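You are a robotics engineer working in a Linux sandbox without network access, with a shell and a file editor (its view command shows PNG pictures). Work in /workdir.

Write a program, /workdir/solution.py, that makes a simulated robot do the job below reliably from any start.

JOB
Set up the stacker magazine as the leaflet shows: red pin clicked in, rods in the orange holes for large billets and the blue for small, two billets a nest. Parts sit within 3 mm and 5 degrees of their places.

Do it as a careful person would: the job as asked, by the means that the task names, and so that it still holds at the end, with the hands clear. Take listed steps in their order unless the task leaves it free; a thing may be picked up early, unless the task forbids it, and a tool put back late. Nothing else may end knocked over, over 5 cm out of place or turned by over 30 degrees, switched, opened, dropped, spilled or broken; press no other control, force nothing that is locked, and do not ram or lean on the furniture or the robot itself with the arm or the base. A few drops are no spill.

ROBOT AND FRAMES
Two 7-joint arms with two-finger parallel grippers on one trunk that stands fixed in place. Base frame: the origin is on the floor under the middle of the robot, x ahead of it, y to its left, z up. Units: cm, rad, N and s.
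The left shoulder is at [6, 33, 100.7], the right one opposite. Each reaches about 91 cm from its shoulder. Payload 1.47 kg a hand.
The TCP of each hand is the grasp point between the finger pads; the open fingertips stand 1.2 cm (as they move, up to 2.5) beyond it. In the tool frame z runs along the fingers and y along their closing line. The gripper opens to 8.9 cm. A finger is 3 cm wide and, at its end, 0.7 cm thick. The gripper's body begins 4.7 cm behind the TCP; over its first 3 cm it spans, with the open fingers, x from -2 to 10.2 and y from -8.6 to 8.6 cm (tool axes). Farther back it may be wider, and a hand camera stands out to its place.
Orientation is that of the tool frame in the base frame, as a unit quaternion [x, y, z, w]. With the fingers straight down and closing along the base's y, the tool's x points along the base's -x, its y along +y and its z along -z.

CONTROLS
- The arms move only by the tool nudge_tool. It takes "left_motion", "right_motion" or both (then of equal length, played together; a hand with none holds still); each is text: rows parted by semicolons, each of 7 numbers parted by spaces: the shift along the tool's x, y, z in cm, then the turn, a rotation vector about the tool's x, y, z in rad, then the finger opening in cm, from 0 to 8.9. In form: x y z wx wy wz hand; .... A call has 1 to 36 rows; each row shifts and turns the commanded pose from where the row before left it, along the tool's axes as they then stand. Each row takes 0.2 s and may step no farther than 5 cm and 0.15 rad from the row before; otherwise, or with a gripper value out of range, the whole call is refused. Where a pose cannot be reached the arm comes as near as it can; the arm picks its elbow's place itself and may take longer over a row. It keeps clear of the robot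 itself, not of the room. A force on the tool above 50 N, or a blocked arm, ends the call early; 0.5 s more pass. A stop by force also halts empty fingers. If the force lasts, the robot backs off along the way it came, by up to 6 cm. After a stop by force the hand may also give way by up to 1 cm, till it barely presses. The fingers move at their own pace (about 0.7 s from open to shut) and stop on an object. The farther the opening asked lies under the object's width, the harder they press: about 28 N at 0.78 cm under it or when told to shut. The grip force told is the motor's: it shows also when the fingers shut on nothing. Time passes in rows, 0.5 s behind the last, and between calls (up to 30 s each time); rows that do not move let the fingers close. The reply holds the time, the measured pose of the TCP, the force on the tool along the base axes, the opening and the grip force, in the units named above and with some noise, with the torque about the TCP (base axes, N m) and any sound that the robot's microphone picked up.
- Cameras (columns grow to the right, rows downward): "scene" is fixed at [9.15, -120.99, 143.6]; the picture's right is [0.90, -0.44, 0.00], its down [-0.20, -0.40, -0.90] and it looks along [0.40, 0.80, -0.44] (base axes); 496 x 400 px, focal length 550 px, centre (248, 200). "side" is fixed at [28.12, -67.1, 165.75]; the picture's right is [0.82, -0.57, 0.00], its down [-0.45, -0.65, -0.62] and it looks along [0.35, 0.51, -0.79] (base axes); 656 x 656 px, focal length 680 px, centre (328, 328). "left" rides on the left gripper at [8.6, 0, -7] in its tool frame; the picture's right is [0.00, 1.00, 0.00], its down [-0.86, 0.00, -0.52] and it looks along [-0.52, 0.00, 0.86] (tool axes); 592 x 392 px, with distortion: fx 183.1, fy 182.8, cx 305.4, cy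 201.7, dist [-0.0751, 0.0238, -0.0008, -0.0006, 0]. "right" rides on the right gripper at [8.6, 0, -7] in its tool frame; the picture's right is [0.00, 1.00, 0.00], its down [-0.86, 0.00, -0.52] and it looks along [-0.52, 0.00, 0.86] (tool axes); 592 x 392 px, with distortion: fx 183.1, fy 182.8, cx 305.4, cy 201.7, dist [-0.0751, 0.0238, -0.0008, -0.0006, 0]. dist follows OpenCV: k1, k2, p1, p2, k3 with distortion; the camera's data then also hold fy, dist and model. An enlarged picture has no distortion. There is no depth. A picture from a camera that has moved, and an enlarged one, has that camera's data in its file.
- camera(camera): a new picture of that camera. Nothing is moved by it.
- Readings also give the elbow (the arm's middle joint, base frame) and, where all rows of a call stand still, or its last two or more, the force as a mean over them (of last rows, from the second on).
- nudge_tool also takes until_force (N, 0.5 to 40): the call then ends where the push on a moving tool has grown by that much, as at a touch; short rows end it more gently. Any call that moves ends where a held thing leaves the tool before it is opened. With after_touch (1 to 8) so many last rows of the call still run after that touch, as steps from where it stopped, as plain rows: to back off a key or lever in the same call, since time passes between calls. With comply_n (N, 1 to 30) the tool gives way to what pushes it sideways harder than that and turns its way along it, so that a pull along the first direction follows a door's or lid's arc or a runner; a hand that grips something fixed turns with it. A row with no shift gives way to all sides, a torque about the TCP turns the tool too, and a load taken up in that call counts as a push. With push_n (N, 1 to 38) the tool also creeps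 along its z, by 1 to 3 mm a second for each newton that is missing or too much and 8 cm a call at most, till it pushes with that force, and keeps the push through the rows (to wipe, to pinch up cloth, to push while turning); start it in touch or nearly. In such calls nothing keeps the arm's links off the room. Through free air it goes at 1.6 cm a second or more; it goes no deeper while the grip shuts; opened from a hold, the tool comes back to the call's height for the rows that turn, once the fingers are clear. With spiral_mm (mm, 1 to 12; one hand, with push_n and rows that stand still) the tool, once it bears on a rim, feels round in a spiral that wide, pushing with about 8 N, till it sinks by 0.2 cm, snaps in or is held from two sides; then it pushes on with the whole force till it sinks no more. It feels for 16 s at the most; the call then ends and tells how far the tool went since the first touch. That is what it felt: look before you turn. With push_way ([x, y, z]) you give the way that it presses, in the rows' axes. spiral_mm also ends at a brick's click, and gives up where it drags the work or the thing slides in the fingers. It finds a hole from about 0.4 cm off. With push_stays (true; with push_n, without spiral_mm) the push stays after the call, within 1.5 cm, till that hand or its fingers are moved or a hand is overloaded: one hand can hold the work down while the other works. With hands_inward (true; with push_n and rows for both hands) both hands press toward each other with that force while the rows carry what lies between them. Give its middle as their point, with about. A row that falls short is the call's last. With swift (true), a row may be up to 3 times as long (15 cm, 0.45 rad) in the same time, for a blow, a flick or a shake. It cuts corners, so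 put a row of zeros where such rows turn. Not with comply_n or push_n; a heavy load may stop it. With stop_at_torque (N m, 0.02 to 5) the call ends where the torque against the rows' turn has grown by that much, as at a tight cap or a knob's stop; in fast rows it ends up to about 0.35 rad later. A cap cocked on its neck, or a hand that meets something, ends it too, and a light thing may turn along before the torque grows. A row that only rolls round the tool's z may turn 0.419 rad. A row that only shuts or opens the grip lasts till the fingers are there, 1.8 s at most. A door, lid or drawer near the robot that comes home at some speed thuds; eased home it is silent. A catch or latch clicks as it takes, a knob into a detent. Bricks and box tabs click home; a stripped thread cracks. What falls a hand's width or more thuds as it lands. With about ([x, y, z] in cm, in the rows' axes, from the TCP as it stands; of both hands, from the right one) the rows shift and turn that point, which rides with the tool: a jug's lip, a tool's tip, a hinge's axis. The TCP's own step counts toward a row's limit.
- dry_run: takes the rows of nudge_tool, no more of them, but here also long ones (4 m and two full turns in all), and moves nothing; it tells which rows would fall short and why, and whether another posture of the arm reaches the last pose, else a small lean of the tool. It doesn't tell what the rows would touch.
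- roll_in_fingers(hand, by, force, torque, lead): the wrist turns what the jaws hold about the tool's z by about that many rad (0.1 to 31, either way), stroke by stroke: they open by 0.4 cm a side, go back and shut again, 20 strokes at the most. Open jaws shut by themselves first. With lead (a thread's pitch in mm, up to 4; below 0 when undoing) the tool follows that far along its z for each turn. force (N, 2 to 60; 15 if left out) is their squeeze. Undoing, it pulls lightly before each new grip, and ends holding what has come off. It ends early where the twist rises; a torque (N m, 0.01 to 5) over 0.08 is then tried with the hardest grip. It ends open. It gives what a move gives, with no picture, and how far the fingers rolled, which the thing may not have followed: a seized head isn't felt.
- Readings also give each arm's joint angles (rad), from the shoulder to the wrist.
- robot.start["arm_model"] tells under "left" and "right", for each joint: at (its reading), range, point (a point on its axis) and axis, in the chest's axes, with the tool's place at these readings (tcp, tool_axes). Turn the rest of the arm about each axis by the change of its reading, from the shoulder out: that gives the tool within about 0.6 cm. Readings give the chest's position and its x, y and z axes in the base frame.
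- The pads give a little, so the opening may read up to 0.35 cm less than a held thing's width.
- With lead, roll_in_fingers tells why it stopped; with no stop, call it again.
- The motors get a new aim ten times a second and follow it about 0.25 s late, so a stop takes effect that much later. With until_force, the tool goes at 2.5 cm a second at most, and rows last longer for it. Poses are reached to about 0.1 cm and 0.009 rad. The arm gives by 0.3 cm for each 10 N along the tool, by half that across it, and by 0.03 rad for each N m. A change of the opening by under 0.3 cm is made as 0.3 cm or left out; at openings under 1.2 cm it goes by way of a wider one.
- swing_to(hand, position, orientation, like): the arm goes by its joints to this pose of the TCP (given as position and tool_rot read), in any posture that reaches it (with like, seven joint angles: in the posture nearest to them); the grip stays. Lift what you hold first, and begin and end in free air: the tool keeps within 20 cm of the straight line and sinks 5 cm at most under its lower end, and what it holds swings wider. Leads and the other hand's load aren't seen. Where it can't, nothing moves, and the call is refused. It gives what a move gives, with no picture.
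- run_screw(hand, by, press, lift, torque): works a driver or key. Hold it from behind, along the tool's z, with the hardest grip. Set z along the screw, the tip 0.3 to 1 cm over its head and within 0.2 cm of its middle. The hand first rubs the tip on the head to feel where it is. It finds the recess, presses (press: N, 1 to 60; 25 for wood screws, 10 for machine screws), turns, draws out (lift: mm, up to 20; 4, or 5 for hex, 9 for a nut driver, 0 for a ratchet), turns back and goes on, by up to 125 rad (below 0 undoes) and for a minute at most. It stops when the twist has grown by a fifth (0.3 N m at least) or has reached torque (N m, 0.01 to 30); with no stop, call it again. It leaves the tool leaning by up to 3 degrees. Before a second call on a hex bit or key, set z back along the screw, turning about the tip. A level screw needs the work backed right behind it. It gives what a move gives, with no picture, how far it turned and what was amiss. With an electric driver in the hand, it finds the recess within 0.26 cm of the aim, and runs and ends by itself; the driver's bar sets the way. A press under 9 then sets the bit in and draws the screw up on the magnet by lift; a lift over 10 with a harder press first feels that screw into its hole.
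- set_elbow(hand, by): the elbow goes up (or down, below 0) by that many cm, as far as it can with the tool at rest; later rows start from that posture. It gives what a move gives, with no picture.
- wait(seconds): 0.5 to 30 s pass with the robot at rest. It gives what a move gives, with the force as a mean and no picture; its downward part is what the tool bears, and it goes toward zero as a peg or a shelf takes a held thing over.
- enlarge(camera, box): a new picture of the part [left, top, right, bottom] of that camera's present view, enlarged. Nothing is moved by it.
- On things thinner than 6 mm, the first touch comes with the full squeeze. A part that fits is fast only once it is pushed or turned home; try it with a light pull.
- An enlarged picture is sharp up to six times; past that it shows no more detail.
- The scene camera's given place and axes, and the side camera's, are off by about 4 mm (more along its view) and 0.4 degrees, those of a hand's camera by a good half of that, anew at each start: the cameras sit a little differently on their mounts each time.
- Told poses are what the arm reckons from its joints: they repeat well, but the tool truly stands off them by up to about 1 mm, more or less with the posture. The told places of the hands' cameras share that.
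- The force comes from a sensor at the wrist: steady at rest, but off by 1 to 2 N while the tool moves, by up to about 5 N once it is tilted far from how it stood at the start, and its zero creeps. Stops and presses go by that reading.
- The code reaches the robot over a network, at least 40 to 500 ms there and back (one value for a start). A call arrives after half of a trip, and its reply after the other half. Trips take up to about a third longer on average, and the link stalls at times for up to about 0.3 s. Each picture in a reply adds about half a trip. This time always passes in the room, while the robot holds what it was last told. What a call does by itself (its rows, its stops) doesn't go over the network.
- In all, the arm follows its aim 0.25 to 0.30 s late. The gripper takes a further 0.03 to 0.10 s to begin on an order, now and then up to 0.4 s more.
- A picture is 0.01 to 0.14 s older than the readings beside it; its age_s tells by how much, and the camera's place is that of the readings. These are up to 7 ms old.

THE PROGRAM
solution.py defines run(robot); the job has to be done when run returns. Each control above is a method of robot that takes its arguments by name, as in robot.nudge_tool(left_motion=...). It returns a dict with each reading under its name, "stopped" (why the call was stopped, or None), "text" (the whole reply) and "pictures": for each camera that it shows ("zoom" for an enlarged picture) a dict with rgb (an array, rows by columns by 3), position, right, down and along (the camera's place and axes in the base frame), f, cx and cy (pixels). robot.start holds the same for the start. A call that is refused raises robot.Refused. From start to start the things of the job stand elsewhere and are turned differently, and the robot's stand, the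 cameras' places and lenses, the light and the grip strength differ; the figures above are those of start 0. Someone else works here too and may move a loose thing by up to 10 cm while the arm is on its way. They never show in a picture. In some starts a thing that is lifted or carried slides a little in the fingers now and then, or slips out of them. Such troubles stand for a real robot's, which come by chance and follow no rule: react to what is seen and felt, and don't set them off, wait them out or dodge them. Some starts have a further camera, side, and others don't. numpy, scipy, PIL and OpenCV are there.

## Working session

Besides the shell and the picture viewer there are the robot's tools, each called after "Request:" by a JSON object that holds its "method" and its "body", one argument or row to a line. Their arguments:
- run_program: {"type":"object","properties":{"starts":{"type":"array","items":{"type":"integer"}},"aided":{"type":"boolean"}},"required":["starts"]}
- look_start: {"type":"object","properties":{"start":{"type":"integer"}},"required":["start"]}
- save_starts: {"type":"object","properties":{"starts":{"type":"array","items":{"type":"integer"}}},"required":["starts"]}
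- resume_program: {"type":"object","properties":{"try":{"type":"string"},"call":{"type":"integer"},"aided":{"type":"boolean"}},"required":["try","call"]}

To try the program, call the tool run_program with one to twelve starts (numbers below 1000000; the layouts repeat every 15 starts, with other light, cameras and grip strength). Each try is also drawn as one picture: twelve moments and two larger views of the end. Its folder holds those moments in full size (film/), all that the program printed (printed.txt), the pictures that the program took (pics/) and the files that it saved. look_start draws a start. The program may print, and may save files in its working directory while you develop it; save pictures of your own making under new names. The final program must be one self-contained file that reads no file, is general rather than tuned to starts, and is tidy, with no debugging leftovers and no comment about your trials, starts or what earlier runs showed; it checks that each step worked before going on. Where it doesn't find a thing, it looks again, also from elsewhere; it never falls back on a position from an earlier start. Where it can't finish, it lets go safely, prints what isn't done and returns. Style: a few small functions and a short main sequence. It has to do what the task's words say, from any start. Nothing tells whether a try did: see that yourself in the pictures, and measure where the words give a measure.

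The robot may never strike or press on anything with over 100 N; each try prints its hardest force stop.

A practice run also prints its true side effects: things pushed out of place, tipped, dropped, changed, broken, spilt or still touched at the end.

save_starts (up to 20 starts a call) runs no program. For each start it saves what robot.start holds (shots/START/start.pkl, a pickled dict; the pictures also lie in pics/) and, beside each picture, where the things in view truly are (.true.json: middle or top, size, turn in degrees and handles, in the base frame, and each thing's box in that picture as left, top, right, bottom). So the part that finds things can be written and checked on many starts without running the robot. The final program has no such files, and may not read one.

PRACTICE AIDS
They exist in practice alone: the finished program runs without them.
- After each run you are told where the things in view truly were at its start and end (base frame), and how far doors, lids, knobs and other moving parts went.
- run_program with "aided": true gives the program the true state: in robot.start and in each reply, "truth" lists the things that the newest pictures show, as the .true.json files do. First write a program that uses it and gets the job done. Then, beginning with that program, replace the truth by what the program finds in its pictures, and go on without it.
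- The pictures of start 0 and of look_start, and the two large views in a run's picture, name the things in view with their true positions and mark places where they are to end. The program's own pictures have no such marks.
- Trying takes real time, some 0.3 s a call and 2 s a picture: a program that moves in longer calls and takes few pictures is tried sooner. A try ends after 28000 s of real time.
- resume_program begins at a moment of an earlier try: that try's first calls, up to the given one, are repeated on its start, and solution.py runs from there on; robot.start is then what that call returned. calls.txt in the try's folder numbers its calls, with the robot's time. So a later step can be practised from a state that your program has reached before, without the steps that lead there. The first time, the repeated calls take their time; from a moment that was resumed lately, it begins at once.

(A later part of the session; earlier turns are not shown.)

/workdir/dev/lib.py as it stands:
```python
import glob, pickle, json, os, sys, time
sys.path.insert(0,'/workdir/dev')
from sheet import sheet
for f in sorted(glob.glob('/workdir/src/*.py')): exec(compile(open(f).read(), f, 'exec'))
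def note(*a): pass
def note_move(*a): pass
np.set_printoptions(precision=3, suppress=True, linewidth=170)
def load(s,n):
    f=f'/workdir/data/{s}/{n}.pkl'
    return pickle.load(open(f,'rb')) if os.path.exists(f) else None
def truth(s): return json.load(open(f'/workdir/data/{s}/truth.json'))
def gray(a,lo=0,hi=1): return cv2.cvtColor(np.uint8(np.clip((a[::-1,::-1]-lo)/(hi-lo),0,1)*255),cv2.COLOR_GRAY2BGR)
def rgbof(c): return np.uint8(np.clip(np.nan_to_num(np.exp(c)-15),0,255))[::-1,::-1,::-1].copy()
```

```bash
cd /workdir; cat src/g_act.py
```

```text
# ---------------------------------------------------------------- handling the parts

# How far ahead a rod is tried at its hole, one after the other: between the pads it can only swing to and fro.
PECKS = (0, -0.3, 0.3, -0.6, 0.6, -0.9, 0.9, -1.2)


def seen_near(view, bench, part, reach=1.5):
    """The part as a close view shows it near where it should be, or None."""
    if part.kind is PIN:
        overlap, pin = (fit_pin(view, bench, [part]) if part.axis[2] > 0.7 else
                        loose_pin(view, bench, part.top - 1.3 * part.axis))
        note('   pin', part.top, overlap, pin.top, pin.bearing / DEG)  #DEV
        return pin if overlap > 0.6 else None
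    top = find_circle(view, part.top, part.kind.radius, reach)
    return None if top is None else replace(part, top=top)


def hover(arms, bench, move):
    """Brings the open hand above the part of a move."""
    make_way(arms, move.arm)
    move.arm.travel(at_height(move.grip_tcp, carry_height(bench)), move.taking.yaw, move.taking.tilt)
    move.arm.spread(max(move.arm.opening, min(move.hold.opening + 2, WIDEST)))


def straighten(arm, bench, rod):
    """Pinches a rod that leans in the rack upright, as which it then stays; gives the rod as it now stands."""
    top = min((on(bench.rack, hole, ROD.length - RACK_DEPTH) for hole in RACK_HOLES + [SPARE_HOLE]),
              key=lambda top: apart(top, rod.top))
    if not 0.65 < math.dist(top, rod.top) < 1.6:
        return rod
    across = math.atan2(*(rod.top - top)[1::-1]) + 90 * DEG - arm.azimuth(top)
    yaw = arm.azimuth(top) + np.clip(wrapped(2 * across) / 2, -0.7, 0.7)
    tcp = top - frame(yaw, USUAL) @ (0, 0, fingertip(1.2) - 0.5)
    note('STRAIGHTEN', rod.top, top)  #DEV
    arm.travel(at_height(tcp, carry_height(bench)), yaw, USUAL)
    arm.opening = 4.2
    if arm.move(tcp, frame(yaw, USUAL), until_force=4):
        arm.grip(1.4)
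        arm.grip(4.2)
    arm.rise(carry_height(bench))
    return seen_near(arm.look(), bench, replace(rod, top=top)) or rod


def examine(arm, bench, part):
    """Notes exactly where the part under the hand is. A fallen rod or billet is known from many views already."""
    if part.lying and part.kind is not PIN:
        return part
    seen = seen_near(arm.look(), bench, part, 0.6 if part.kind is ROD and bench.on_plate(part) else 1.5)
    if seen is None:
        bench.failed.append(part.middle)
        raise Trouble(f"a {part.kind.name} is not where it was")
    seen = straighten(arm, bench, seen) if part.kind is ROD else seen
    bench.forget(part)
    bench.loose.append(seen)
    return seen


def holding(arm, hold):
    """Whether the fingers stand as far apart as the part is wide."""
    return abs(arm.width - hold.width) < 0.55


def touch_down(arm, hold):
    """Feels for what a thin part lies on, and stands so that the closing fingertips just clear it."""
    start, growth = arm.tcp, (fingertip(hold.width) - fingertip(hold.opening)) * math.cos(hold.tilt)
    arm.move(start - (growth + 0.7) * UP, stride=0.12, until_force=3)
    note('   touch_down', arm.stopped, arm.tcp - start, growth)  #DEV
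    arm.move(arm.tcp + (growth + 0.05) * UP if arm.stopped else start - 0.15 * UP)


def take(bench, move):
    """Grips a part and lifts it; gives the hold as it came about."""
    arm, hold, part, pose, tcp = move.arm, move.hold, move.part, move.taking, move.grip_tcp
    arm.travel(at_height(tcp, carry_height(bench)), pose.yaw, pose.tilt)
    arm.opening = hold.opening
    arm.move(at_height(tcp, min(tcp[2] + 4, arm.tcp[2])), pose.axes, until_force=8)
    if not part.lying or part.kind is PIN:
        seen = seen_near(arm.look(), bench, part, 0.8)
        if seen is None or apart(seen.top, part.top) > 0.7:
            raise Trouble(f"a {part.kind.name} has been moved")
    if arm.move(tcp, pose.axes, until_force=6):
        if hold.width < 1.5 and part.axis[2] == 0:
            touch_down(arm, hold)
        arm.grip(hold.width - 0.9)
    if not (arm.gripping and holding(arm, hold)):
        bench.failed.append(tcp)
        raise Trouble(f"the fingers missed a {part.kind.name}")
    hold = replace(hold, point=hold.point + arm.axes.T @ (tcp - arm.tcp) * (1, 0, 1))
    bench.forget(part)
    if not (arm.rise(carry_height(bench, part.kind)) and holding(arm, hold)):
        raise Trouble(f"a {part.kind.name} was lost in lifting")
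    return hold


def aim(arm, bench, hold, place):
    """From one picture of the held part and the plate below it: the TCP that brings the part to its place."""
    arm.stay()
    view, held = arm.look(), Part(place.kind, arm.tcp + arm.axes @ hold.top, place.axis)
    seen = place.kind is not ROD and seen_near(view, bench, held) or held
    drift = plate_drift(view, bench.plate, place.top) * bench.on_plate(place)
    note('   aim: held off (tool)', arm.axes.T @ (seen.top - held.top), 'drift', drift)  #DEV
    return arm.tcp + place.top + drift - seen.top


def ease_down(arm, unloaded, force, lowest):
    """Pushes down in short steps up to a force, a height or a snap. It gives way sideways, or the part would jam."""
    aim_at = arm.tcp
    for _ in range(40):
        load = arm.force - unloaded
        if load[2] > force or arm.tcp[2] < lowest or "snap" in arm.heard:
            break
        step = np.append(np.clip(0.03 * load[:2], -0.1, 0.1), -0.14)
        aim_at = aim_at + step
        arm.play([(*(arm.axes.T @ step), 0, 0, 0), np.zeros(6), np.zeros(6)])
    if aim_at[2] < arm.tcp[2] - 0.3:
        arm.play([(*(arm.axes.T @ (0.85 * (arm.tcp - aim_at))), 0, 0, 0)])


def insert(arm, kind, pose, tcp):
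    """Feels the held pin or rod into the hole below it; tells whether it is in. A long rod would tip in a spiral."""
    rim = tcp[2] + 1.2
    for offset in np.outer(PECKS if kind is ROD else 0, heading(pose.yaw)):
        arm.move(tcp + offset + 2.7 * UP, pose.axes, until_force=8)
        unloaded = arm.force
        arm.move(tcp + offset - 0.4 * UP, pose.axes, until_force=8)
        note('   put: short by', arm.tcp - tcp)  #DEV
        if kind is PIN and arm.tcp[2] > rim:
            arm.stay(push_n=10, spiral_mm=5, push_way=list(-arm.axes[2]))
            note('   spiral: short by', arm.tcp - tcp)  #DEV
        if arm.tcp[2] < rim if kind is PIN else arm.tcp[2] > tcp[2] + 0.3:
            ease_down(arm, unloaded, 23 if kind is PIN else 9, tcp[2] - 0.6)
            note('   eased: short by', arm.tcp - tcp)  #DEV
        if arm.tcp[2] < rim or not arm.gripping:
            break
        rim = min(rim, arm.tcp[2] - 0.8)
        arm.move(at_height(arm.tcp, tcp[2] + 2.7))
    return arm.tcp[2] < rim


def put(bench, move, hold):
    """Carries the held part to its place, feels it in and lets go."""
    arm, place, pose = move.arm, move.place, move.putting
    tcp = pose.tcp(hold, place)
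    arm.travel(at_height(tcp, carry_height(bench, place.kind)), pose.yaw, pose.tilt)
    if not place.lying:
        tcp = aim(arm, bench, hold, place) + pose.rise * UP
    arm.move(at_height(tcp, arm.tcp[2]), pose.axes)
    if not holding(arm, hold):
        raise Trouble(f"a {place.kind.name} was lost on the way")
    if place.kind in (PIN, ROD) and not place.lying:
        arrived = insert(arm, place.kind, pose, tcp)
    else:
        arm.move(tcp, pose.axes, until_force=6)
        note('   put: short by', arm.tcp - tcp)  #DEV
        arrived = arm.tcp[2] < tcp[2] + (1.5 if place.lying else 0.8)
    if not (arrived and holding(arm, hold)):
        raise Trouble(f"a {place.kind.name} did not get to its place")
    arm.grip(hold.loose)
    arm.rise(carry_height(bench))


def let_go(bench, move):
    """Frees the hand after a failed step. What it still holds is lowered to where it was taken from."""
    arm, tcp = move.arm, move.grip_tcp
    if arm.gripping:
        if apart(arm.tcp, tcp) > 1:
            with suppress(Trouble):
                arm.travel(at_height(tcp, carry_height(bench, move.part.kind)), move.taking.yaw, move.taking.tilt)
        arm.move(at_height(arm.tcp, min(arm.tcp[2], tcp[2])), until_force=6)
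        arm.grip(arm.width + 0.9)
    arm.rise(carry_height(bench))


def press_home(arm, bench, place):
    """Presses on the pin's head with the shut fingertips until it snaps in; tells whether it did."""
    for turn in (0, 30, -30):
        if "snap" in arm.heard:
            return True
        tilt, yaw = 20 * DEG, arm.azimuth(place.top) + turn * DEG
        tcp = place.top - frame(yaw, tilt) @ (-1.5, 0, fingertip(0))
        arm.travel(at_height(tcp, carry_height(bench)), yaw, tilt)
        arm.spread(0.0)
        arm.move(tcp + 2.5 * UP, frame(yaw, tilt))
        unloaded = arm.force
        arm.move(tcp, until_force=4)
        ease_down(arm, unloaded, 35, tcp[2] - 0.5)
        note('   press', arm.tcp - tcp)  #DEV
        arm.rise(carry_height(bench))
    return "snap" in arm.heard


def carry_out(arms, bench, move, goal):
    """Makes a move, planned anew from a close look at its part, and checks that the part sits as it should."""
    arm = move.arm
    try:
        hover(arms, bench, move)
        part = examine(arm, bench, move.part)
        if part is not move.part:
            move = plan([arm], bench, [part], goal) or move
        note_plan(move, goal)  #DEV
        arm.heard = ""
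        put(bench, move, take(bench, move))
    except Trouble:
        let_go(bench, move)
        raise
    if move.place is goal and bench.on_plate(goal):
        if not (press_home(arm, bench, goal) if goal.kind is PIN else seen_near(arm.look(), bench, goal, 0.6)):
            raise Trouble(f"a {goal.kind.name} does not sit in its place")
    bench.loose.append(move.place)


def dig_out(arms, bench, part, rods, goal):
    """Takes some rods back to the rack, and then the fallen part among them out to a resting place."""
    note('DIG', part.middle, [rod.top for rod in rods])  #DEV
    for rod in rods:
        moves = list(takings(arms, bench, [rod]))
        holes = sorted(resting_places(bench, ROD), key=lambda place: (place.lying, -apart(place.top, part.top)))
        if move := next(filter(None, (best_move(bench, moves, hole) for hole in holes)), None):
            carry_out(arms, bench, move, move.place)
    move = detour(arms, bench, list(takings(arms, bench, [part])), goal)
    if move is None:
        raise Trouble(f"a fallen {part.kind.name} is out of reach")
    carry_out(arms, bench, move, move.place)


def roll(arms, bench, move):
    """Rolls a lying billet under the shut fingers, which follow its surface so that nothing has to slide."""
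    arm, pose, lap = move.arm, move.taking, fingertip(0) - move.hold.point[2]
    note('ROLL', arm.side, move.part.middle, pose.yaw / DEG, pose.tilt / DEG, move.grip_tcp)  #DEV
    hover(arms, bench, move)
    arm.spread(0.0)
    arm.move(move.grip_tcp, pose.axes, until_force=3)
    arm.move(arm.tcp - (lap + 0.5) * (heading(pose.yaw) + pose.axes[:, 2]), stride=0.3, until_force=10)
    arm.rise(carry_height(bench))


def advance(arms, bench, goal):
    """Makes the next move towards a goal. A fallen part goes first, before it is hemmed in by others."""
    parts = [part for part in bench.loose if part.kind is goal.kind]
    if not parts:
        raise Trouble(f"no {goal.kind.name} was found")
    stored = [part for part in parts if not (part.lying or bench.on_plate(part))]
    for part in (part for part in parts if part not in stored):
        if move := plan(arms, bench, [part], goal):
            return carry_out(arms, bench, move, goal)
        if (bench.on_plate(part) or not stored) and (rods := rods_in_the_way(arms, bench, part, goal)):
            return dig_out(arms, bench, part, rods, goal)
    if move := plan(arms, bench, stored, goal):
        return carry_out(arms, bench, move, goal)
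    for part in (part for part in parts if part.lying and part.kind in HOLES):
        if move := rolling(arms, bench, part):
            roll(arms, bench, move)
            raise Trouble(f"a fallen {part.kind.name} had to be rolled away from x = {part.middle[0]:.0f}")
    bench.leeway += 0.15
    raise Trouble(f"no {goal.kind.name} is in reach")


def fill(arms, bench, goals, last):
    """Fills the places in their order, up to the last. Where a step fails, it surveys the bench and tries anew."""
    troubles = Counter()
    for _ in range(5 * len(goals)):
        bench.note_placed(goals)
        empty = [goal for goal in goals if goal not in bench.placed]
        if not empty or goals.index(empty[0]) > goals.index(last):
            return
        try:
            advance(arms, bench, empty[0])
            bench.leeway = 0.0
        except Trouble as trouble:
            note('TROUBLE', trouble)  #DEV
            print(f"Looking again: {trouble}")
            troubles[empty[0], str(trouble)] += 1
            if max(troubles.values()) > 4:
                break
            survey(arms, bench)
    counts = Counter(goal.kind.name for goal in empty)
    raise Trouble("still to go in: " + ", ".join(f"{count} x {name}" for name, count in counts.items()))


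def sight_nest(arms, bench, goals, billet):
    """Plans how to pinch a top billet in its nest, and views the bare nest from there: that move and the drift."""
    full = copy(bench)
    full.loose, full.placed = [], [goal for goal in goals if goal is not billet]
    moves = []
    for arm, hold in product(arms, holds(full, billet)):
        pose = best_pose(arm, full, hold, billet, orientations(full, hold, billet), hold.loose, 1.25)
        moves.append(Move(pose.cost, arm, hold, billet, pose))
    move = min(moves, key=lambda move: move.cost)
    if move.cost == math.inf:
        raise Trouble(f"a nest for {billet.kind.name}s is out of reach")
    hover(arms, bench, move)
    move.arm.stay()
    return move, plate_drift(move.arm.look(), bench.plate, billet.top)


def pinch_rods(arms, bench, arm, billet, drift):
    """Pinches two opposite rods against a billet that is too deep in its nest to be gripped, which centres it."""
    hole, pinches = HOLES[billet.kind][0], []
    span = 2 * (np.linalg.norm(hole) + ROD.radius)
    yaws = bench.plate[3] + math.atan2(hole[1], hole[0]) + np.arange(4) * 90 * DEG
    for hold in (hold_of(billet, 0, tilt * DEG, -0.5, span + 0.5, 0) for tilt in STANDING_TILTS):
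        pose = best_pose(arm, bench, hold, billet, product(yaws, [hold.tilt]), WIDEST, 1.5)
        pinches.append(Move(pose.cost, arm, hold, billet, pose))
    pinch = min(pinches, key=lambda pinch: pinch.cost)
    note('PINCH', arm.side, pinch.cost, pinch.taking.yaw / DEG, pinch.taking.tilt / DEG, pinch.grip_tcp, drift)  #DEV
    if pinch.cost == math.inf:
        raise Trouble(f"a {billet.kind.name} cannot be centred in its nest")
    hover(arms, bench, pinch)
    arm.move(at_height(pinch.grip_tcp + drift, arm.tcp[2]), pinch.taking.axes)
    if arm.move(pinch.grip_tcp + drift, pinch.taking.axes, until_force=4):
        arm.grip(span - 0.9)
        arm.grip(WIDEST)


def shift_back(move, drift, offset):
    """Grips a top billet that is off its place, and shifts it there."""
    arm = move.arm
    arm.opening = move.hold.loose
    if arm.move(move.grip_tcp + drift + offset, move.taking.axes, until_force=6):
        arm.grip(move.hold.width - 0.4)
        arm.move(arm.tcp - offset, until_force=10)
        arm.grip(move.hold.loose)


def centre(arms, bench, billet, move, drift):
    """Sees to it that a billet, which the rods leave some play, sits in the middle of its nest."""
    arm, on_top = move.arm, billet is move.part
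    for allowed in (0.12, 0.12, 0.15, 0.2, 0.27) if on_top else (0.18, 0.27, 0.3):
        hover(arms, bench, move)
        arm.stay()
        seen = seen_near(arm.look(), bench, billet, 0.8)
        if seen is None:
            break
        offset = seen.top - billet.top - drift
        note('CENTRE', billet.kind.name, 'top' if on_top else 'lower', offset, 'drift', drift, truth_off(billet))  #DEV
        if np.linalg.norm(offset) < allowed:
            return
        if on_top:
            shift_back(move, drift, offset)
        else:
            pinch_rods(arms, bench, arm, billet, drift)
        arm.rise(carry_height(bench))
    raise Trouble(f"a {billet.kind.name} does not sit in the middle of its nest")


def places_to_fill(bench, kinds):
    """The places of all parts, in the leaflet's order."""
    plate, nests = bench.plate, list(zip(NESTS, kinds))
    yield Part(PIN, on(plate, RED_HOLE, PIN.length - PIN_SHAFT), UP)
    for nest, kind in nests:
        for hole in HOLES[kind]:
            yield Part(ROD, on(plate, nest + hole, ROD.length - HOLE_DEPTH), UP)
    for layer in (1, 2):
        for nest, kind in nests:
            yield Part(kind, on(plate, nest, layer * kind.length), UP)


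@contextmanager
def reported(robot):
    """Prints what isn't done if the steps inside fail, and goes on behind them."""
    try:
        yield
    except (Trouble, robot.Refused) as trouble:
        print("Not done:", trouble)
        note('NOT DONE', trouble)  #DEV


def run(robot):
    robot = Recorder(robot)  #DEV
    arms = [Arm(robot, "left"), Arm(robot, "right")]
    with reported(robot):
        bench = find_bench(arms)
        views = survey(arms, bench)
        _pickle.dump(dict(plate=bench.plate, rack=bench.rack, leaflet=bench.leaflet), open('bench.pkl', 'wb'))  #DEV
        goals = list(places_to_fill(bench, [label_kind(views, bench, nest) for nest in NESTS]))
        lower, upper = goals[-2 * len(NESTS):-len(NESTS)], goals[-len(NESTS):]
        sights = [sight_nest(arms, bench, goals, billet) for billet in upper]
        for layer in (lower, upper):
            fill(arms, bench, goals, layer[-1])
            for billet, sight in zip(layer, sights):
                with reported(robot):
                    centre(arms, bench, billet, *sight)
    for arm in busy_first(arms):
        with reported(robot):
            arm.park()
```

```bash
cd /workdir; cat src/f_find.py src/b_vision.py
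```

```text
# ---------------------------------------------------------------- looking over the bench

# Where the left hand looks down from, round by round, as (x, y from the bench's middle); the right hand mirrors it.
LOOKOUTS = [[(62, 14), (66, 40)], [(54, 24), (54, 42)], [(69, 20), (70, 34)]]


def overview(arms, middle, spots):
    """Wide pictures of both hands from above some spots, as (arm, picture)."""
    shots = []
    for arm in busy_first(arms):
        make_way(arms, arm)
        for x, y in spots:
            arm.travel(np.array([x, middle + y * arm.sign, arm.home[2] - 1]), 0.0, USUAL)
            arm.spread()
            shots.append((arm, arm.shot(WIDE)))
    return shots


def find_plate(views):
    """The plate's pose, roughly, from the pattern of its rings; or None."""
    found = []
    for depth in np.arange(34, 50, 1.3):
        places = grid(np.array([70, 0, views[0].origin[2] - depth]), (22, 45), 0.25)
        rings = np.array([ring_map(view, places, 0.25) for view in views])
        maps = {1: rings.max(0), -1: -rings.min(0)}
        found.append(best_pose_of([(point, maps[warmth]) for point, warmth in RINGS], places, 0.25))
    score, plate = max(found, key=lambda item: item[0])
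    note('plate', score, plate)  #DEV
    return plate if score > 0.5 else None


def find_rack(views, bench):
    """The rack's pose from the pattern of its rods' tops; or None."""
    height = RACK_SIZE[2] - RACK_DEPTH + ROD.length
    places = grid(on(bench.plate, (0, 0), height - PLATE_SIZE[2]), (20, 55), 0.1)
    tops = np.max([circle_map(view, places, 0.1, ROD.radius) for view in views], 0)
    tops *= np.linalg.norm(places - bench.plate[:3], axis=-1) > 24
    score, rack = best_pose_of([(hole, tops) for hole in RACK_HOLES], places, 0.1)
    note('rack', score, rack)  #DEV
    return rack - (0, 0, height - RACK_SIZE[2], 0) if score > 0.55 else None


def study_plate(arms, plate, shots):
    """Each hand views the plate from three sides, which tells how its camera sits; gives the plate's pose."""
    poses = []
    for arm in busy_first(arms):
        make_way(arms, arm)
        target = on(plate, (0, 6 * arm.sign))
        azimuth, own = arm.azimuth(target), [shot for owner, shot in shots if owner is arm]
        spot = arm.shoulder + min(apart(target, arm.shoulder) - 3, 69) * heading(azimuth)
        spot[2] = plate[2] + 15
        for turn, tilt in ((-75, 25), (0, 45), (75, 25)):
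            arm.travel(spot, azimuth + turn * DEG, tilt * DEG)
            own.append(arm.shot())
        arm.mount, pose = calibrate(own, *calibrate(own, arm.mount, plate))
        poses.append(pose)
    return np.mean(poses, 0)


def standing_in(views, bench, kind, floor, rise=0.0):
    """Parts that stand on a floor, or so far above it, as (score, part). Holes look like rods' tops but are black."""
    step = 0.1 if kind is ROD else 0.15
    places = grid(at_height(bench.plate, floor + rise + kind.length), (30, 75), step)
    maps = [circle_map(view, places, step, kind.radius - 0.03) *
            (view.colours(places)[..., 0] > np.median(view.image[..., 0]) - 0.6) for view in views]
    score = np.sort([widened(each, 2) for each in maps], 0)[-2:].mean(0) if kind is ROD else np.max(maps, 0)
    score *= (bench.floor(places) == floor) & (bench.clearance(places, []) > 0)
    for value, cell in peaks(score, places, 0.6, 1 + kind.radius):
        side = 0 if kind is ROD else best_ends(views, kind, places[cell] - [np.outer((kind.length, 0), UP)])[0]
        yield value + side / 4, Part(kind, places[cell], UP)


def resting_part(views, bench, kind, ends):
    """The cylinder near two ends, lying level if that fits as well as any slope; (score, part)."""
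    score, ends = fit_ends(views, kind, ends, (1, 1, 1))
    level = ends * (1, 1, 0) + (bench.floor(ends.mean(0)) + kind.radius) * UP
    level_score, level = fit_ends(views, kind, level, (1, 1, 0))
    is_level = level_score > score - 0.05 or np.abs(ends - level)[:, 2].max() < 0.5
    score, ends = (level_score, level) if is_level else (score - 0.05, ends)
    axis = unit(ends[1] - ends[0])
    spine = ends.mean(0) + np.outer(np.linspace(-0.5, 0.5, 9), kind.length * axis)
    gap = np.min(spine[:, 2] - bench.floor(spine)) - kind.radius * math.hypot(*axis[:2])
    on_bench = bench.clearance(spine[4], []) > 0.3 and abs(spine[4, 1] - bench.plate[1]) < BENCH_END - 1.5
    return score * (on_bench and -1 < gap < (1.5 if kind is ROD else 8)), Part(kind, spine[-1], axis)


def fallen_in(views, bench, kind):
    """Rods or billets that lie or lean anywhere, as (score, part): each bar of one view is sought in depth."""
    heights, found = bench.height + kind.radius + np.arange(0, 11, 0.45), []
    for view in views:
        for ends in bars_in(view, kind, heights[4]):
            near = [other for other in views if not np.isnan(other.colours(ends[None])).any()]
            if len(near) > 1 and bench.clearance(ends.mean(0), []) > 0:
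                pairs = np.array([view.towards(ends, np.c_[pair,]) for pair in product(heights, heights)
                                  if abs(pair[0] - pair[1]) < 0.9 * kind.length])
                slides = np.multiply.outer(np.arange(-1, 1.1, 0.25), unit(np.diff(pairs, axis=1)))
                score, ends = best_ends(near, kind, (pairs + slides).reshape(-1, 2, 3))
                if score > 0.5:
                    found.append(resting_part(near, bench, kind, ends))
    return found


def cocked_in(views, bench):
    """Rods that are wedged askew in the mouth of a hole, as (score, part)."""
    tops = [-ROD.length * frame(yaw * DEG, tilt * DEG)[:, 2] for yaw, tilt in product(range(0, 360, 10), (16, 24, 31))]
    holes = [(bench.plate, hole) for hole, _ in RINGS] + [(bench.rack, hole) for hole in RACK_HOLES]
    for mouth in (on(fixture, hole, -0.4) for fixture, hole in holes):
        score, ends = best_ends(views, ROD, np.array([(mouth, mouth + top) for top in tops]))
        if score > 0.55:
            yield resting_part(views, bench, ROD, ends)


def parts_in(views, bench, kind, anywhere):
    """Parts of a kind where they are kept, or else anywhere that they may have fallen, as (score, part)."""
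    if kind is PIN:
        return [pin for view in views for pin in pins_in(view, bench)]
    plate, rack = bench.plate[2], bench.rack[2]
    levels = ([(rack, -RACK_DEPTH), (bench.height, 0), (rack, 0), (plate, 0), (plate, -HOLE_DEPTH)] if kind is ROD else
              [(bench.height, 0), (rack, 0), (plate, 0), (plate, kind.length), (plate, ROD.length - HOLE_DEPTH)])
    found = [item for level in levels[:None if anywhere else 1] for item in standing_in(views, bench, kind, *level)]
    if anywhere:
        found += [*fallen_in(views, bench, kind), *(cocked_in(views, bench) if kind is ROD else ())]
    return found


def take_stock(views, bench, thorough):
    """Notes the loose parts that the views show; tells whether that is all of them."""
    bench.loose = []
    for anywhere, kind in product((False, True)[:1 + thorough], KINDS):
        found = parts_in(views, bench, kind, anywhere) if bench.missing(kind) else []
        for score, part in sorted(found, key=lambda item: 0.1 * bench.failures(item[1].middle, 4) - item[0]):
            if bench.missing(kind) and score > 0.68 and bench.has_room_for(part):
                bench.loose.append(part)
                if anywhere: note('FOUND', kind.name, score, part.middle, 'b%.0f e%.0f' % (part.bearing / DEG, math.asin(part.axis[2]) / DEG))  #DEV
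        if found: note('stock', kind.name, bench.missing(kind), *['%.2f' % s for s in sorted([s for s, p in found])[::-1][:14]])  #DEV
    return not any(map(bench.missing, KINDS))


def survey(arms, bench):
    """Looks for the loose parts, from further spots as long as some are missing; gives the views."""
    views = []
    for spots in LOOKOUTS:
        views += [View(shot, arm.mount) for arm, shot in overview(arms, bench.plate[1], spots)]
        if bench.rack is None:
            bench.leaflet, bench.rack = leaflet_foot(views, bench), find_rack(views, bench)
        if bench.rack is not None and take_stock(views, bench, spots is LOOKOUTS[-1]):
            break
    if bench.rack is None:
        raise Trouble("the rack of rods was not found")
    return views


def label_kind(views, bench, nest):
    """The billets that a nest is for: its label is orange for large and blue for small."""
    places = grid(on(bench.plate, nest + LABEL), (0.5, 2), 0.05)
    warmth = np.nansum([np.exp(view.colours(places)) @ (1, 0, -1) for view in views], 0)
    note('label', warmth.mean())  #DEV
    return LARGE if np.sum(warmth ** 3) > 0 else SMALL


def find_bench(arms):
    """Looks for the magazine's plate, to which all else is related, and measures its pose."""
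    shots = []
    for x in (62, 54, 69):
        shots += overview(arms, 0.0, [(x, 19)])
        plate = find_plate([View(shot, arm.mount) for arm, shot in shots])
        if plate is not None:
            for arm in arms:
                arm.keep_from(plate[1] + WALL)
            return Bench(study_plate(arms, plate, shots))
    raise Trouble("the magazine's plate was not found")



# ---------------------------------------------------------------- seeing

class View:
    """A hand camera's picture, with the camera's place corrected by its mounting error."""

    def __init__(self, shot, mount):
        axes = np.column_stack([shot["right"], shot["down"], shot["along"]])
        self.shot, self.image = shot, np.log(shot["rgb"].astype(np.float32) + 15)
        self.origin = shot["position"] + axes @ mount[:3]
        self.axes = axes @ Rotation.from_rotvec(mount[3:]).as_matrix()

    def pixels(self, points):
        local = (points - self.origin) @ self.axes
        return self.shot["f"] * local[..., :2] / np.maximum(local[..., 2:], 0.1) + (self.shot["cx"], self.shot["cy"])

    def towards(self, points, height):
        """Where the lines of sight to some places pass that height."""
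        rays = points - self.origin
        return self.origin + rays * (height - self.origin[2]) / rays[..., 2:]

    def colours(self, points):
        """Logarithms of red, green and blue at a 2-D array of places; NaN outside the picture."""
        pixels = self.pixels(points).astype(np.float32)
        return cv2.remap(self.image, pixels, None, cv2.INTER_LINEAR, borderValue=(math.nan,) * 3)


def grid(centre, half, step):
    """Places on a level rectangle round the centre, x along the rows and y along the columns."""
    xs, ys = (np.arange(-round(h / step), round(h / step) + 1) * step for h in np.broadcast_to(half, 2))
    return centre + np.stack(np.meshgrid(xs, ys, [0.0], indexing="ij"), -1)[:, :, 0]


def shifted(image, cells):
    """The image moved so that each cell holds what lay so many cells from it."""
    move = np.float32([[1, 0, -cells[1]], [0, 1, -cells[0]]])
    return cv2.warpAffine(image, move, image.shape[1::-1])


def widened(score, cells):
    """A map whose peaks are wider by so many cells, yet still highest in their middles."""
    return cv2.GaussianBlur(cv2.dilate(score, None, iterations=cells), (0, 0), 1)


def peak(score):
    return np.unravel_index(np.argmax(score), score.shape)


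def peaks(score, places, least, spacing):
    """The peaks of a map that are so high and so far apart at least, best first, as (score, cell)."""
    found = []
    while score.max() > least:
        found.append((score.max(), peak(score)))
        score = score * (np.linalg.norm(places - places[peak(score)], axis=-1) > spacing)
    return found


def tones(colours):
    """Brightness and two hues, weighted so that edges of hue count as much as edges of shade."""
    return colours @ np.float32([[0.33, 1.5, 1], [0.33, 0, -1], [0.33, -1.5, 0]])


def ring_map(view, places, step):
    """How well a painted ring fits at each place: up to 1 for an orange one, down to -1 for a blue one."""
    warmth = np.nan_to_num(np.exp(view.colours(places)) @ np.float32([1, 0, -1]))
    radius = np.linalg.norm(grid(0, 1.25, step), axis=-1)
    ring, disc = np.exp(-((radius - 0.89) / 0.17) ** 2), (radius < 1.26) / np.sum(radius < 1.26)
    kernel = disc * (ring - np.sum(ring * disc))
    spread = cv2.filter2D(warmth ** 2, -1, disc) - cv2.filter2D(warmth, -1, disc) ** 2
    return cv2.filter2D(warmth, -1, kernel) / np.sqrt((np.abs(spread) + 50) * np.sum(kernel * ring))


def edge_maps(view, places, step, count=12):
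    """For each of some directions, how surely an edge faces that way at each place (0 to 1)."""
    image = cv2.GaussianBlur(tones(view.colours(places)), (0, 0), 0.8)
    gx, gy = np.nan_to_num(np.gradient(image, step, axis=(0, 1)))
    xx, xy, yy = (np.sum(a * b, -1) for a, b in ((gx, gx), (gx, gy), (gy, gy)))
    floor = (0.035 / step) ** 2
    for angle in np.arange(count) * math.pi / count:
        facing = (xx - yy) * math.cos(2 * angle) + 2 * xy * math.sin(2 * angle)
        yield angle, np.maximum(facing / (xx + yy + floor), 0) ** 2


def circle_map(view, places, step, radius):
    """The share of a level circle round each place that runs along an edge."""
    return np.mean([shifted(edges, side * radius / step * heading(angle))
                    for angle, edges in edge_maps(view, places, step) for side in (1, -1)], 0)


def best_pose_of(pattern, places, step):
    """Where a pattern of (point, map) collects the most from its maps: that score and the pose."""
    pattern = [(point, widened(score, 1)) for point, score in pattern]
    found = []
    for yaw in np.arange(-20, 21, 2) * DEG:
        score = np.mean([shifted(score, turned(point, yaw) / step) for point, score in pattern], 0)
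        found.append((score.max(), np.append(places[peak(score)], yaw)))
    return max(found, key=lambda item: item[0])


def fit_circle(view, centre, radius):
    """Fits a level circle to the edge near the given one: centre, radius and the share that lies on the edge."""
    ways = heading(np.arange(60) * 6 * DEG)
    terms = np.column_stack([ways[:, :2], np.ones(len(ways))])
    for reach in (0.3, 0.2):
        offsets = np.arange(-reach, reach, 0.01)
        profile = tones(view.colours(centre + (radius + offsets)[:, None] * ways[:, None]))
        slope = np.gradient(cv2.GaussianBlur(profile, (0, 0), 2.5, sigmaY=0.7), 0.01, axis=1)
        strength = np.nan_to_num(np.linalg.norm(slope, axis=-1))
        edge, clear = offsets[strength.argmax(1)], strength.max(1) > 0.3
        fit = least_squares(lambda p: (terms @ p - edge) * clear, np.zeros(3), loss="cauchy", f_scale=0.03)
        centre, radius = centre + (*fit.x[:2], 0), radius + fit.x[2]
    return centre, radius, np.mean(clear & (np.abs(fit.fun) < 0.07))


def find_circle(view, guess, radius, reach):
    """The middle of a level disc of that radius within reach of the guess, or None."""
    step = 0.03 + radius / 40
    places = grid(guess, reach + radius + 0.2, step)
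    score = circle_map(view, places, step, radius) * (np.linalg.norm(places - guess, axis=-1) <= reach)
    centre, seen_radius, share = fit_circle(view, places[peak(score)], radius)
    least = 0.3 if radius > 1 else 0.48  # the fingers can hide much of a wide disc, but not of a small one
    good = score.max() > least and share > 0.55 and -0.04 - radius / 25 < seen_radius - radius < 0.13
    note('   circle', guess, 'off', (centre - guess)[:2], 'r %.3f of %.2f score %.2f share %.2f' % (seen_radius, radius, score.max(), share), good)  #DEV
    return centre if good else None


def outline_scores(view, kind, ends):
    """How clearly cylinders, each given by two ends, stand out in grey from what is round them; NaN if out of view."""
    middle, axis = ends.mean(1, keepdims=True), unit(np.diff(ends, axis=1))
    sight = unit(middle - view.origin)
    side = unit(np.cross(axis, sight))
    lengthways = np.cross(sight, side)
    bulge = np.cross(axis, side) * np.sign(np.sum(axis * sight, -1, keepdims=True))
    spine = middle + axis * kind.length * np.linspace(-0.43, 0.43, 8)[:, None]
    rim = axis * kind.length / 2 + kind.radius * heading(np.radians([55, 90, 125]))[:, :2] @ np.hstack([side, bulge])
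    border = np.hstack([spine + kind.radius * side, spine - kind.radius * side, middle + rim, middle - rim])
    outward = np.repeat(np.hstack([side, -side, lengthways, -lengthways]), [8, 8, 3, 3], 1)
    outer, inner, core = (tones(view.colours(border + depth * outward)) for depth in (0.17, -0.17, -0.5))
    contrast, tint = np.sum((outer - inner) ** 2, -1), np.sum(core[..., 1:] ** 2, -1)
    shares = np.add.reduceat(contrast / (contrast + 0.02) / (1 + 16 * tint ** 2), [0, 8, 16, 19], 1) / [8, 8, 3, 3]
    return np.prod(shares ** [0.35, 0.35, 0.15, 0.15], 1)


def best_ends(views, kind, pairs):
    """Of some pairs of ends, the one whose four clearest views bear it out best: that score and the pair."""
    scores = np.sort(np.nan_to_num([outline_scores(view, kind, pairs) for view in views]), 0)[-4:].mean(0)
    return scores.max(), pairs[scores.argmax()]


def fit_ends(views, kind, ends, freedom):
    """Shifts the ends of a cylinder, by less and less and as freely as given for each axis, for the best fit."""
    shifts = np.random.default_rng(0).normal(size=(6, 500, 2, 3)) * np.linspace(0, 1, 500)[:, None, None] * freedom
    for size, shift in zip(np.geomspace(0.4, 0.06, len(shifts)), shifts):
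        score, ends = best_ends(views, kind, ends + size * shift)
    return score, ends


def bars_in(view, kind, height):
    """The ends of what looks like lying cylinders in a view: pairs of parallel edges of the right length."""
    step, half = 0.12 + kind.radius / 20, kind.length / 2
    places, near, scores = grid(at_height(view.origin, height), (26, 40), step), grid(0, half + 2, step), []
    for angle, edges in edge_maps(view, places, step, 36):
        along, across = np.abs(near @ heading(angle + 90 * DEG)), near @ heading(angle)
        line = np.exp(-(across / step) ** 2) * np.sign(half - along) * (along < half + 2)
        side = cv2.filter2D(edges, -1, line / line[line > 0].sum())
        scores.append(np.minimum(*(shifted(side, way * kind.radius / step * heading(angle)) for way in (1, -1))))
    for _, cell in peaks(np.max(scores, 0), places, 0.25, 1.5)[:15]:
        axis = heading((np.argmax([score[cell] for score in scores]) * 5 + 90) * DEG)
        yield places[cell] + np.outer((-half, half), axis)


def ring_sightings(view, plate):
    """The plate's rings that this view shows clearly, as (point on the plate, where it is seen)."""
    found = []
    for point, warmth in RINGS:
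        places = grid(on(plate, point), 2.7, 0.03)
        score = warmth * ring_map(view, places, 0.03)[40:-40, 40:-40]
        if score.max() > 0.75:
            found.append((point, places[40:-40, 40:-40][peak(score)]))
    return found


def plate_drift(view, plate, place):
    """How far from their reckoned places the view shows the rings that are nearest to a place."""
    nearest = sorted(ring_sightings(view, plate), key=lambda sighting: apart(sighting[1], place))[:8]
    drifts = [at - on(plate, point) for point, at in nearest if apart(at, place) < 16]
    return np.median(drifts, 0) if len(drifts) > 2 else np.zeros(3)


def calibrate(shots, mount, plate):
    """Fits a camera's mounting error and the plate's pose to the rings in some of its pictures."""
    sightings = [(shot, ring_sightings(View(shot, mount), plate)) for shot in shots]
    sightings = [(shot, [point for point, _ in found], View(shot, mount).pixels(np.array([at for _, at in found])))
                 for shot, found in sightings if len(found) > 5]
    if len(sightings) < 3:
        raise Trouble("too few of the plate's rings were seen")

    def misfit(p):
        errors = [View(shot, p[:6]).pixels(np.array([on(p[6:], point) for point in points])) - pixels
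                  for shot, points, pixels in sightings]
        return np.concatenate([*map(np.ravel, errors), p[:3] / 0.3, p[3:6] / 0.005])

    fit = least_squares(misfit, np.concatenate([mount, plate]), loss="soft_l1", f_scale=0.7)
    note('calibrate', fit.x, [len(s[1]) for s in sightings], np.sqrt(np.mean(fit.fun[:-6]**2)))  #DEV
    return fit.x[:6], fit.x[6:]
```

```bash
cd /workdir; ls runs | tail -20; sed -n 655,690p runs/046_start427/log.txt | cut -c1-260; cat dev/lg.sh; cat dev/mode_rods.py
```

```text
041_start426
041_start427
041_start428
041_start429
041_start430
041_start431
041_start432
041_start433
041_start434
041_start435
042_start427
043_start427
044_start427
045_start423
046_start412
046_start419
046_start423
046_start424
046_start427
046_start435
      #495 t935 l [75.26  1.66 80.07] y-63 t20 w1.20/0.3 F [-0.  0.  1.]  E24 HELD [-3.77  0.04  1.05] tilt 90
      #496 t937 l [75.18  1.54 94.84] y-63 t20 w1.20/0.3 F [-0.  0. -1.]  E24 HELD [-3.79  0.05  1.01] tilt 90
      #497 t939 l [55.36  5.24 94.88] y-135 t20 w1.20/0.3 F [-0. -0. -0.] {'swing': 0.02} E27 HELD [-3.77 -0.    1.04] tilt 90
      #498 t940 l [55.54  5.18 94.84] y-135 t20 w1.20/0.3 F [-0.  0. -0.]  E27 HELD [-3.8   0.06  1.01] tilt 90
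      #499 t948 l [55.38  5.24 76.9 ] y-135 t20 w1.16/0.3 F [-0.  0. -0.] {'until_force': 6} E25 HELD [-3.83 -0.04  1.06] tilt 90
   put: short by [-0.05  0.    0.03]
      #500 t949 l [55.38  5.23 76.92] y-135 t20 w2.12/2.1 F [-0.  0.  0.]  E25
      #501 t951 l [55.45  5.25 91.09] y-135 t20 w2.12/2.1 F [-0.  0.  0.]  E27
      #502 t955 l [55.82  5.7  91.09] y-134 t2 w2.12/2.1 F [-0.  0.  1.] {'swing': 0.01} E25
      #503 t956 l [56.19  6.03 91.01] y-135 t-15 w2.12/2.1 F [-0.  0.  1.] {'swing': 0.01} E24
      #504 t957 l [56.2   6.01 91.11] y-135 t-15 w4.72/4.7 F [-0.  0.  1.]  E24
MOVE left rod [54.41  4.22 74.68] y-135 t-15 w 1.2 -> [75.44 -0.07 84.28] y-22 t75 rise 0.0 cost 7.85  real 1792
      #505 t962 l [56.18  6.   81.1 ] y-135 t-15 w2.72/2.7 F [-0.  0.  1.] {'until_force': 8} E22
      #506 t964 l [56.16  5.95 77.14] y-135 t-15 w2.72/2.7 F [-0.  0.  0.] {'until_force': 6} E22
      #507 t966 l [56.23  5.98 76.79] y-135 t-15 w2.72/2.7 F [-0.  0.  1.] {'until_force': 3} E21 stopped in row 6 (left hand): the force on the tool changed by as much as was asked
   touch_down stopped in row 6 (left hand): the force on the tool changed by as much as was asked; the commanded pose now lies on the row's line, as far along as the tool got [ 0.07  0.03 -0.35] -0.0
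      #508 t967 l [56.24  6.   76.8 ] y-135 t-15 w2.72/2.7 F [-0.  0.  1.]  E21
      #509 t968 l [56.24  5.99 76.81] y-135 t-15 w1.16/0.3 F [0. 0. 1.]  E21 HELD [-1.4  -0.01  2.66] tilt 90
      #510 t970 l [56.23  5.91 94.83] y-135 t-15 w1.16/0.3 F [-0.  0. -0.]  E25 HELD [-1.46  0.02  2.69] tilt 90
      #511 t972 l [60.51  4.55 94.83] y-112 t-1 w1.16/0.3 F [-0.  0.  0.] {'swing': 0.02} E27 HELD [-1.51 -0.02  2.73] tilt 77
      #512 t973 l [64.77  3.28 94.81] y-77 t25 w1.16/0.3 F [-0.  0. -0.] {'swing': 0.03} E27 HELD [-1.42 -0.04  2.72] tilt 57
      #513 t975 l [73.51  0.79 94.83] y-23 t75 w1.16/0.3 F [-0.  0. -0.] {'swing': 0.01} E22 HELD [-1.48  0.02  2.74] tilt 0
      #514 t976 l [73.48  0.77 94.82] y-22 t75 w1.16/0.3 F [-0.  0. -0.]  E22 HELD [-1.48  0.03  2.67] tilt 0
      #515 shot left
   aim: held off (tool) [0. 0. 0.] drift [0. 0. 0.]
      #516 t978 l [73.48  0.77 94.82] y-22 t75 w1.16/0.3 F [-0.  0. -0.]  E22 HELD [-1.48  0.03  2.67] tilt 0
      #517 t982 l [73.49  0.7  84.52] y-22 t75 w1.16/0.3 F [-0.  0. -0.] {'until_force': 8} E20 HELD [-1.45  0.02  2.76] tilt 0
      #518 t984 l [73.67  0.64 82.57] y-22 t76 w1.20/0.3 F [-3.  1. -1.] {'until_force': 8} E20 HELD [-1.49  0.05  2.55] tilt 5 the left forearm leant on something, up to 42 N hardest press of base, trunk or arm so far: 41 N
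   put: short by [ 0.2  -0.1   0.83]
      #519 t986 l [73.68  0.63 82.61] y-22 t76 w1.20/0.3 F [-3.  2. -1.]  E20 HELD [-1.44  0.04  2.52] tilt 5 the left forearm leant on something, up to 41 N hardest press of base, trunk or arm so far: 41 N
      #520 t987 l [73.68  0.64 82.75] y-22 t76 w1.20/0.3 F [-3.  2. -1.]  E20 HELD [-1.49  0.05  2.52] tilt 5 the left forearm leant on something, up to 41 N hardest press of base, trunk or arm so far: 41 N
      #521 t988 l [73.68  0.63 82.87] y-22 t77 w1.20/0.3 F [-3.  2. -1.]  E20 HELD [-1.53  0.04  2.52] tilt 5 the left forearm leant on something, up to 45 N hardest press of base, trunk or arm so far: 45 N
      #522 t989 l [73.67  0.64 82.94] y-22 t77 w1.20/0.3 F [-2.  2. -1.]  E20 HELD [-1.5   0.05  2.52] tilt 4 the left forearm leant on something, up to 48 N hardest press of base, trunk or arm so far: 48 N
      #523 t991 l [73.66  0.62 83.05] y-22 t77 w1.20/0.3 F [-2.  2. -1.]  E20 HELD [-1.52  0.02  2.52] tilt 4 the left forearm leant on something, up to 54 N hardest press of base, trunk or arm so far: 54 N
      #524 t992 l [73.66  0.64 83.16] y-23 t77 w1.20/0.3 F [-1.  1.  0.]  E20 HELD [-1.54  0.04  2.52] tilt 4 the left forearm leant on something, up to 57 N hardest press of base, trunk or arm so far: 57 N stopped in row 3 (left hand): the arm was blocked (fo
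      #525 t994 l [73.67  0.64 83.15] y-23 t77 w1.20/0.3 F [-2.  2.  0.]  E20 HELD [-1.53  0.05  2.51] tilt 4 the left forearm leant on something, up to 10 N hardest press of base, trunk or arm so far: 57 N
#!/bin/bash
# lg.sh run from to [width]
sed -n "$2,$3p" runs/$1/log.txt | sed -E 's/ (left|right) joints allow a turn about the tool.s z of: \[[^]]*\]//; s/^ +#/#/; s/  +/ /g; s/\[ /[/g; s/(left|right) hand out of reach, approached as far as the arm can/OOR/' | cut -c1-${4:-200}

# ---- experiment: let many rods fall, stop after the rods
_put = put
_D = dict(rng=None, seen=[])
def _release(arm, hold, to, share, kind):
    n = max(2, math.ceil(np.linalg.norm(to - arm.tcp) / 4)); step = arm.axes.T @ (to - arm.tcp) / n; k = min(int(share * n), n - 1)
    rows = "; ".join(" ".join(f"{v:.5f}" for v in (*step, 0, 0, 0, arm.opening if i < k else hold.width + 0.5)) for i in range(n))
    a = arm.tcp; arm.opening = hold.width + 0.5
    arm.read(arm.robot.nudge_tool(**{arm.side + "_motion": rows})); note_move(arm, {})
    note('DROP', kind.name, 'at', a + (to - a) * (k + .5) / n)
    raise Trouble('dropped on purpose')
def put(bench, move, hold):
    if _D['rng'] is None: _D['rng'] = np.random.default_rng(int(abs(move.arm.mount[0]) * 1e6))
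    key = tuple(move.place.top.round())
    if bench.on_plate(move.place) and not move.place.lying and not move.part.lying and key not in _D['seen']:
        _D['seen'].append(key)
        if _D['rng'].random() < {ROD: 0.5}.get(move.part.kind, 0):
            _release(move.arm, hold, at_height(move.putting.tcp(hold, move.place), move.arm.tcp[2]), _D['rng'].random(), move.part.kind)
    _put(bench, move, hold)
def run(robot):
    robot = Recorder(robot)
    arms = [Arm(robot, "left"), Arm(robot, "right")]
    with reported(robot):
        bench = find_bench(arms)
        views = survey(arms, bench)
        _pickle.dump(dict(plate=bench.plate, rack=bench.rack, leaflet=bench.leaflet), open('bench.pkl', 'wb'))
        goals = list(places_to_fill(bench, [LARGE, SMALL, LARGE]))
        fill(arms, bench, goals, goals[12])
    for arm in busy_first(arms):
        with reported(robot):
            arm.park()
```

```bash
cd /workdir; cat dev/build.py; ls dev; cat dev/t66.py; cat dev/t67.py; cat dev/t6.py
```

```text
import glob, sys
src=''.join(open(f).read() for f in sorted(glob.glob('/workdir/src/*.py')))
if 'final' in sys.argv: src=''.join(l for l in src.splitlines(True) if not l.rstrip().endswith('#DEV'))
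else: src+=open('/workdir/dev/devtail.py').read()
for a in sys.argv[1:]:
    if a.startswith('mode_'): src+=open(f'/workdir/dev/{a}.py').read()
compile(src,'solution.py','exec'); open('/workdir/solution.py','w').write(src); print(len(src.splitlines()),'lines')
aimerr.py
base.py
billerr.py
build.py
cases.py
devtail.py
dr.sh
droop.py
drops.py
e.py
ed.py
ends.py
ev.sh
events.py
geom.py
lg.sh
lib.py
m1.py
m2.py
m3.py
m4.py
mk411.py
mkres.py
mkresume.py
mode_drag.py
mode_drop.py
mode_pin.py
mode_pinch.py
mode_rods.py
moves.py
pic2call.py
pins.py
pk.py
sheet.py
slips.py
stats.py
sum.sh
sv.py
t1.py
t10.py
t11.py
t12.py
t13.py
t14.py
t15.py
t16.py
t17.py
t18.py
t19.py
t2.py
t20.py
t21.py
t22.py
t23.py
t24.py
t25.py
t26.py
t27.py
t28.py
t29.py
t3.py
t30.py
t31.py
t32.py
t33.py
t34.py
t35.py
t36.py
t37.py
t4.py
t5.py
t50.py
t51.py
t52.py
t53.py
t6.py
t60.py
t61.py
t62.py
t63.py
t64.py
t65.py
t66.py
t67.py
t7.py
t8.py
t9.py
# random lying rods: which take tilt does the final (level) move use?
from lib import *
import lib
W=pickle.load(open('tmp/worlds.pkl','rb'))
class Rb: start=pickle.load(open('shots/0/start.pkl','rb'))
arms=[Arm(Rb,'left'),Arm(Rb,'right')]
def case(i):
    rng=np.random.default_rng(i); s=15+i%15
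    w=W[s]; b=Bench(w['plate']); b.rack=w['rack']; b.leaflet=w['leaflet']
    for a in arms: a.keep_from(b.plate[1]+WALL)
    goals=list(places_to_fill(b,[LARGE,SMALL,LARGE])); k=rng.integers(12); b.placed=goals[:1+k]
    b.loose=[Part(LARGE if 'large' in n else SMALL,q,UP) for n,q in w['billets']]
    holes=sorted(RACK_HOLES,key=lambda h:h[0])[:11-k]
    b.loose+=[Part(ROD,on(b.rack,h,ROD.length-RACK_DEPTH),UP) for h in holes]
    for _ in range(1000):
        c=np.array([rng.uniform(55,82),b.plate[1]+rng.uniform(-5,50),0]); c[2]=b.floor(c)+0.6
        ax=heading(rng.uniform(0,2*math.pi)); ax[2]=0
        pts=c+np.outer(np.linspace(-4.5,4.5,10),ax)
        if b.clearance(pts,b.blocks()).min()>0.55 and (b.floor(pts[2:-2])==b.floor(c)).all(): break
    p=Part(ROD,c+4.5*ax,ax); b.loose.append(p)
    return s,b,p,goals[1+k]
for i in range(int(sys.argv[1]),int(sys.argv[2]),2):
    s,b,p,g=case(i); out=[]; t0=time.time(); p0=p
    for _ in range(4):
        m=plan(arms,b,[p],g)
        if m is None: out.append('NONE'); break
        out.append('%s t%.0f d%.1f %s c%.1f'%(m.arm.side[0],m.taking.tilt/DEG,m.hold.depth,'goal' if m.place is g else 'lie' if m.place.lying else 'rack',m.cost))
        if m.place is g: break
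        b.forget(p); p=m.place; b.loose.append(p)
    print(i,s,p0.middle.round(0),'b%.0f'%(p0.bearing/DEG%180),' | '.join(out),'%.0fs'%(time.time()-t0),flush=True)
# rods lying flat in the gap between plate and rack
from lib import *
import lib
W=pickle.load(open('tmp/worlds.pkl','rb'))
class Rb: start=pickle.load(open('shots/0/start.pkl','rb'))
arms=[Arm(Rb,'left'),Arm(Rb,'right')]
def case(i):
    rng=np.random.default_rng(i); s=15+i%15
    w=W[s]; b=Bench(w['plate']); b.rack=w['rack']; b.leaflet=w['leaflet']
    for a in arms: a.keep_from(b.plate[1]+WALL)
    goals=list(places_to_fill(b,[LARGE,SMALL,LARGE])); b.placed=goals[:12]
    b.loose=[Part(LARGE if 'large' in n else SMALL,q,UP) for n,q in w['billets']]
    for _ in range(1000):
        c=np.array([rng.uniform(60,82),b.plate[1]+rng.uniform(18,26),0]); c[2]=b.height+0.6
        ax=heading(rng.uniform(0,2*math.pi)); ax[2]=0
        pts=c+np.outer(np.linspace(-4.5,4.5,10),ax)
        if b.clearance(pts,b.blocks()).min()>0.55: break
    p=Part(ROD,c+4.5*ax,ax); b.loose.append(p)
    return s,b,p,goals[12]
if __name__=='__main__':
  for i in range(int(sys.argv[1]),int(sys.argv[2]),2):
    s,b,p,g=case(i); t0=time.time(); res='FAIL'
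    for lee in (0,0.15,0.3,0.45,0.6):
        b.leeway=lee
        m=plan(arms,b,[p],g)
        if m: res='ok lee %.2f t%.0f d%.1f'%(lee,m.taking.tilt/DEG,m.hold.depth); break
        if r:=rods_in_the_way(arms,b,p,g): res='dig %d lee %.2f'%(len(r),lee); break
    print(i,s,(p.middle-b.plate[:3])[:2].round(1),'b%.0f'%(p.bearing/DEG%180),res,'%.0fs'%(time.time()-t0),flush=True)
from lib import *
def note_move(*a): pass
W=pickle.load(open('tmp/worlds.pkl','rb'))
class Rb: start=pickle.load(open('shots/0/start.pkl','rb'))
arms=[Arm(Rb,'left'),Arm(Rb,'right')]
def desc(m): return '%s t%.0f y%.0f c%.1f>t%.0f y%.0f c%.1f%s'%(m.arm.side[0],m.taking.tilt/DEG,m.taking.yaw/DEG,m.taking.cost,m.putting.tilt/DEG,m.putting.yaw/DEG,m.putting.cost,' r%.1f'%m.putting.rise if m.putting.rise else '')
pinonly='pin' in sys.argv
for s in map(int,[a for a in sys.argv[1:] if a!='pin']):
    w=W[s]; b=Bench(w['plate']); b.rack=w['rack']; b.leaflet=w['leaflet']
    for a in arms: a.keep_from(b.plate[1]+WALL)
    b.loose=[Part(PIN,*w['pin'])]+[Part(ROD,on(b.rack,h,6.9),UP) for h in RACK_HOLES]+[Part(LARGE if 'large' in n else SMALL,q,UP) for n,q in w['billets']]
    t0=time.time(); out=[]; worst=0
    for g in list(places_to_fill(b,[LARGE,SMALL,LARGE]))[:1 if pinonly else 99]:
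        for i in range(3):
            t1=time.time(); m=plan(arms,b,[p for p in b.loose if p.kind is g.kind],g); worst=max(worst,time.time()-t1)
            if m is None: out.append('FAIL '+g.kind.name); break
            b.forget(m.part); out.append(g.kind.name[0]+':'+desc(m)+('' if m.place is g else ' STAGE w%.1f %s %.0f'%(m.hold.width,m.place.top[:2].round(),m.place.bearing/DEG)))
            if m.place is g: b.placed.append(g); break
            b.loose.append(m.place)
    print(s,'rack %.0f'%b.rack[1],'%.0fs worst %.0f'%(time.time()-t0,worst),' | '.join(out if len(sys.argv)<4 else [o for o in out if o[0] in 'pF' or 'STAGE' in o]+[''.join(o[2] for o in out)]))
```

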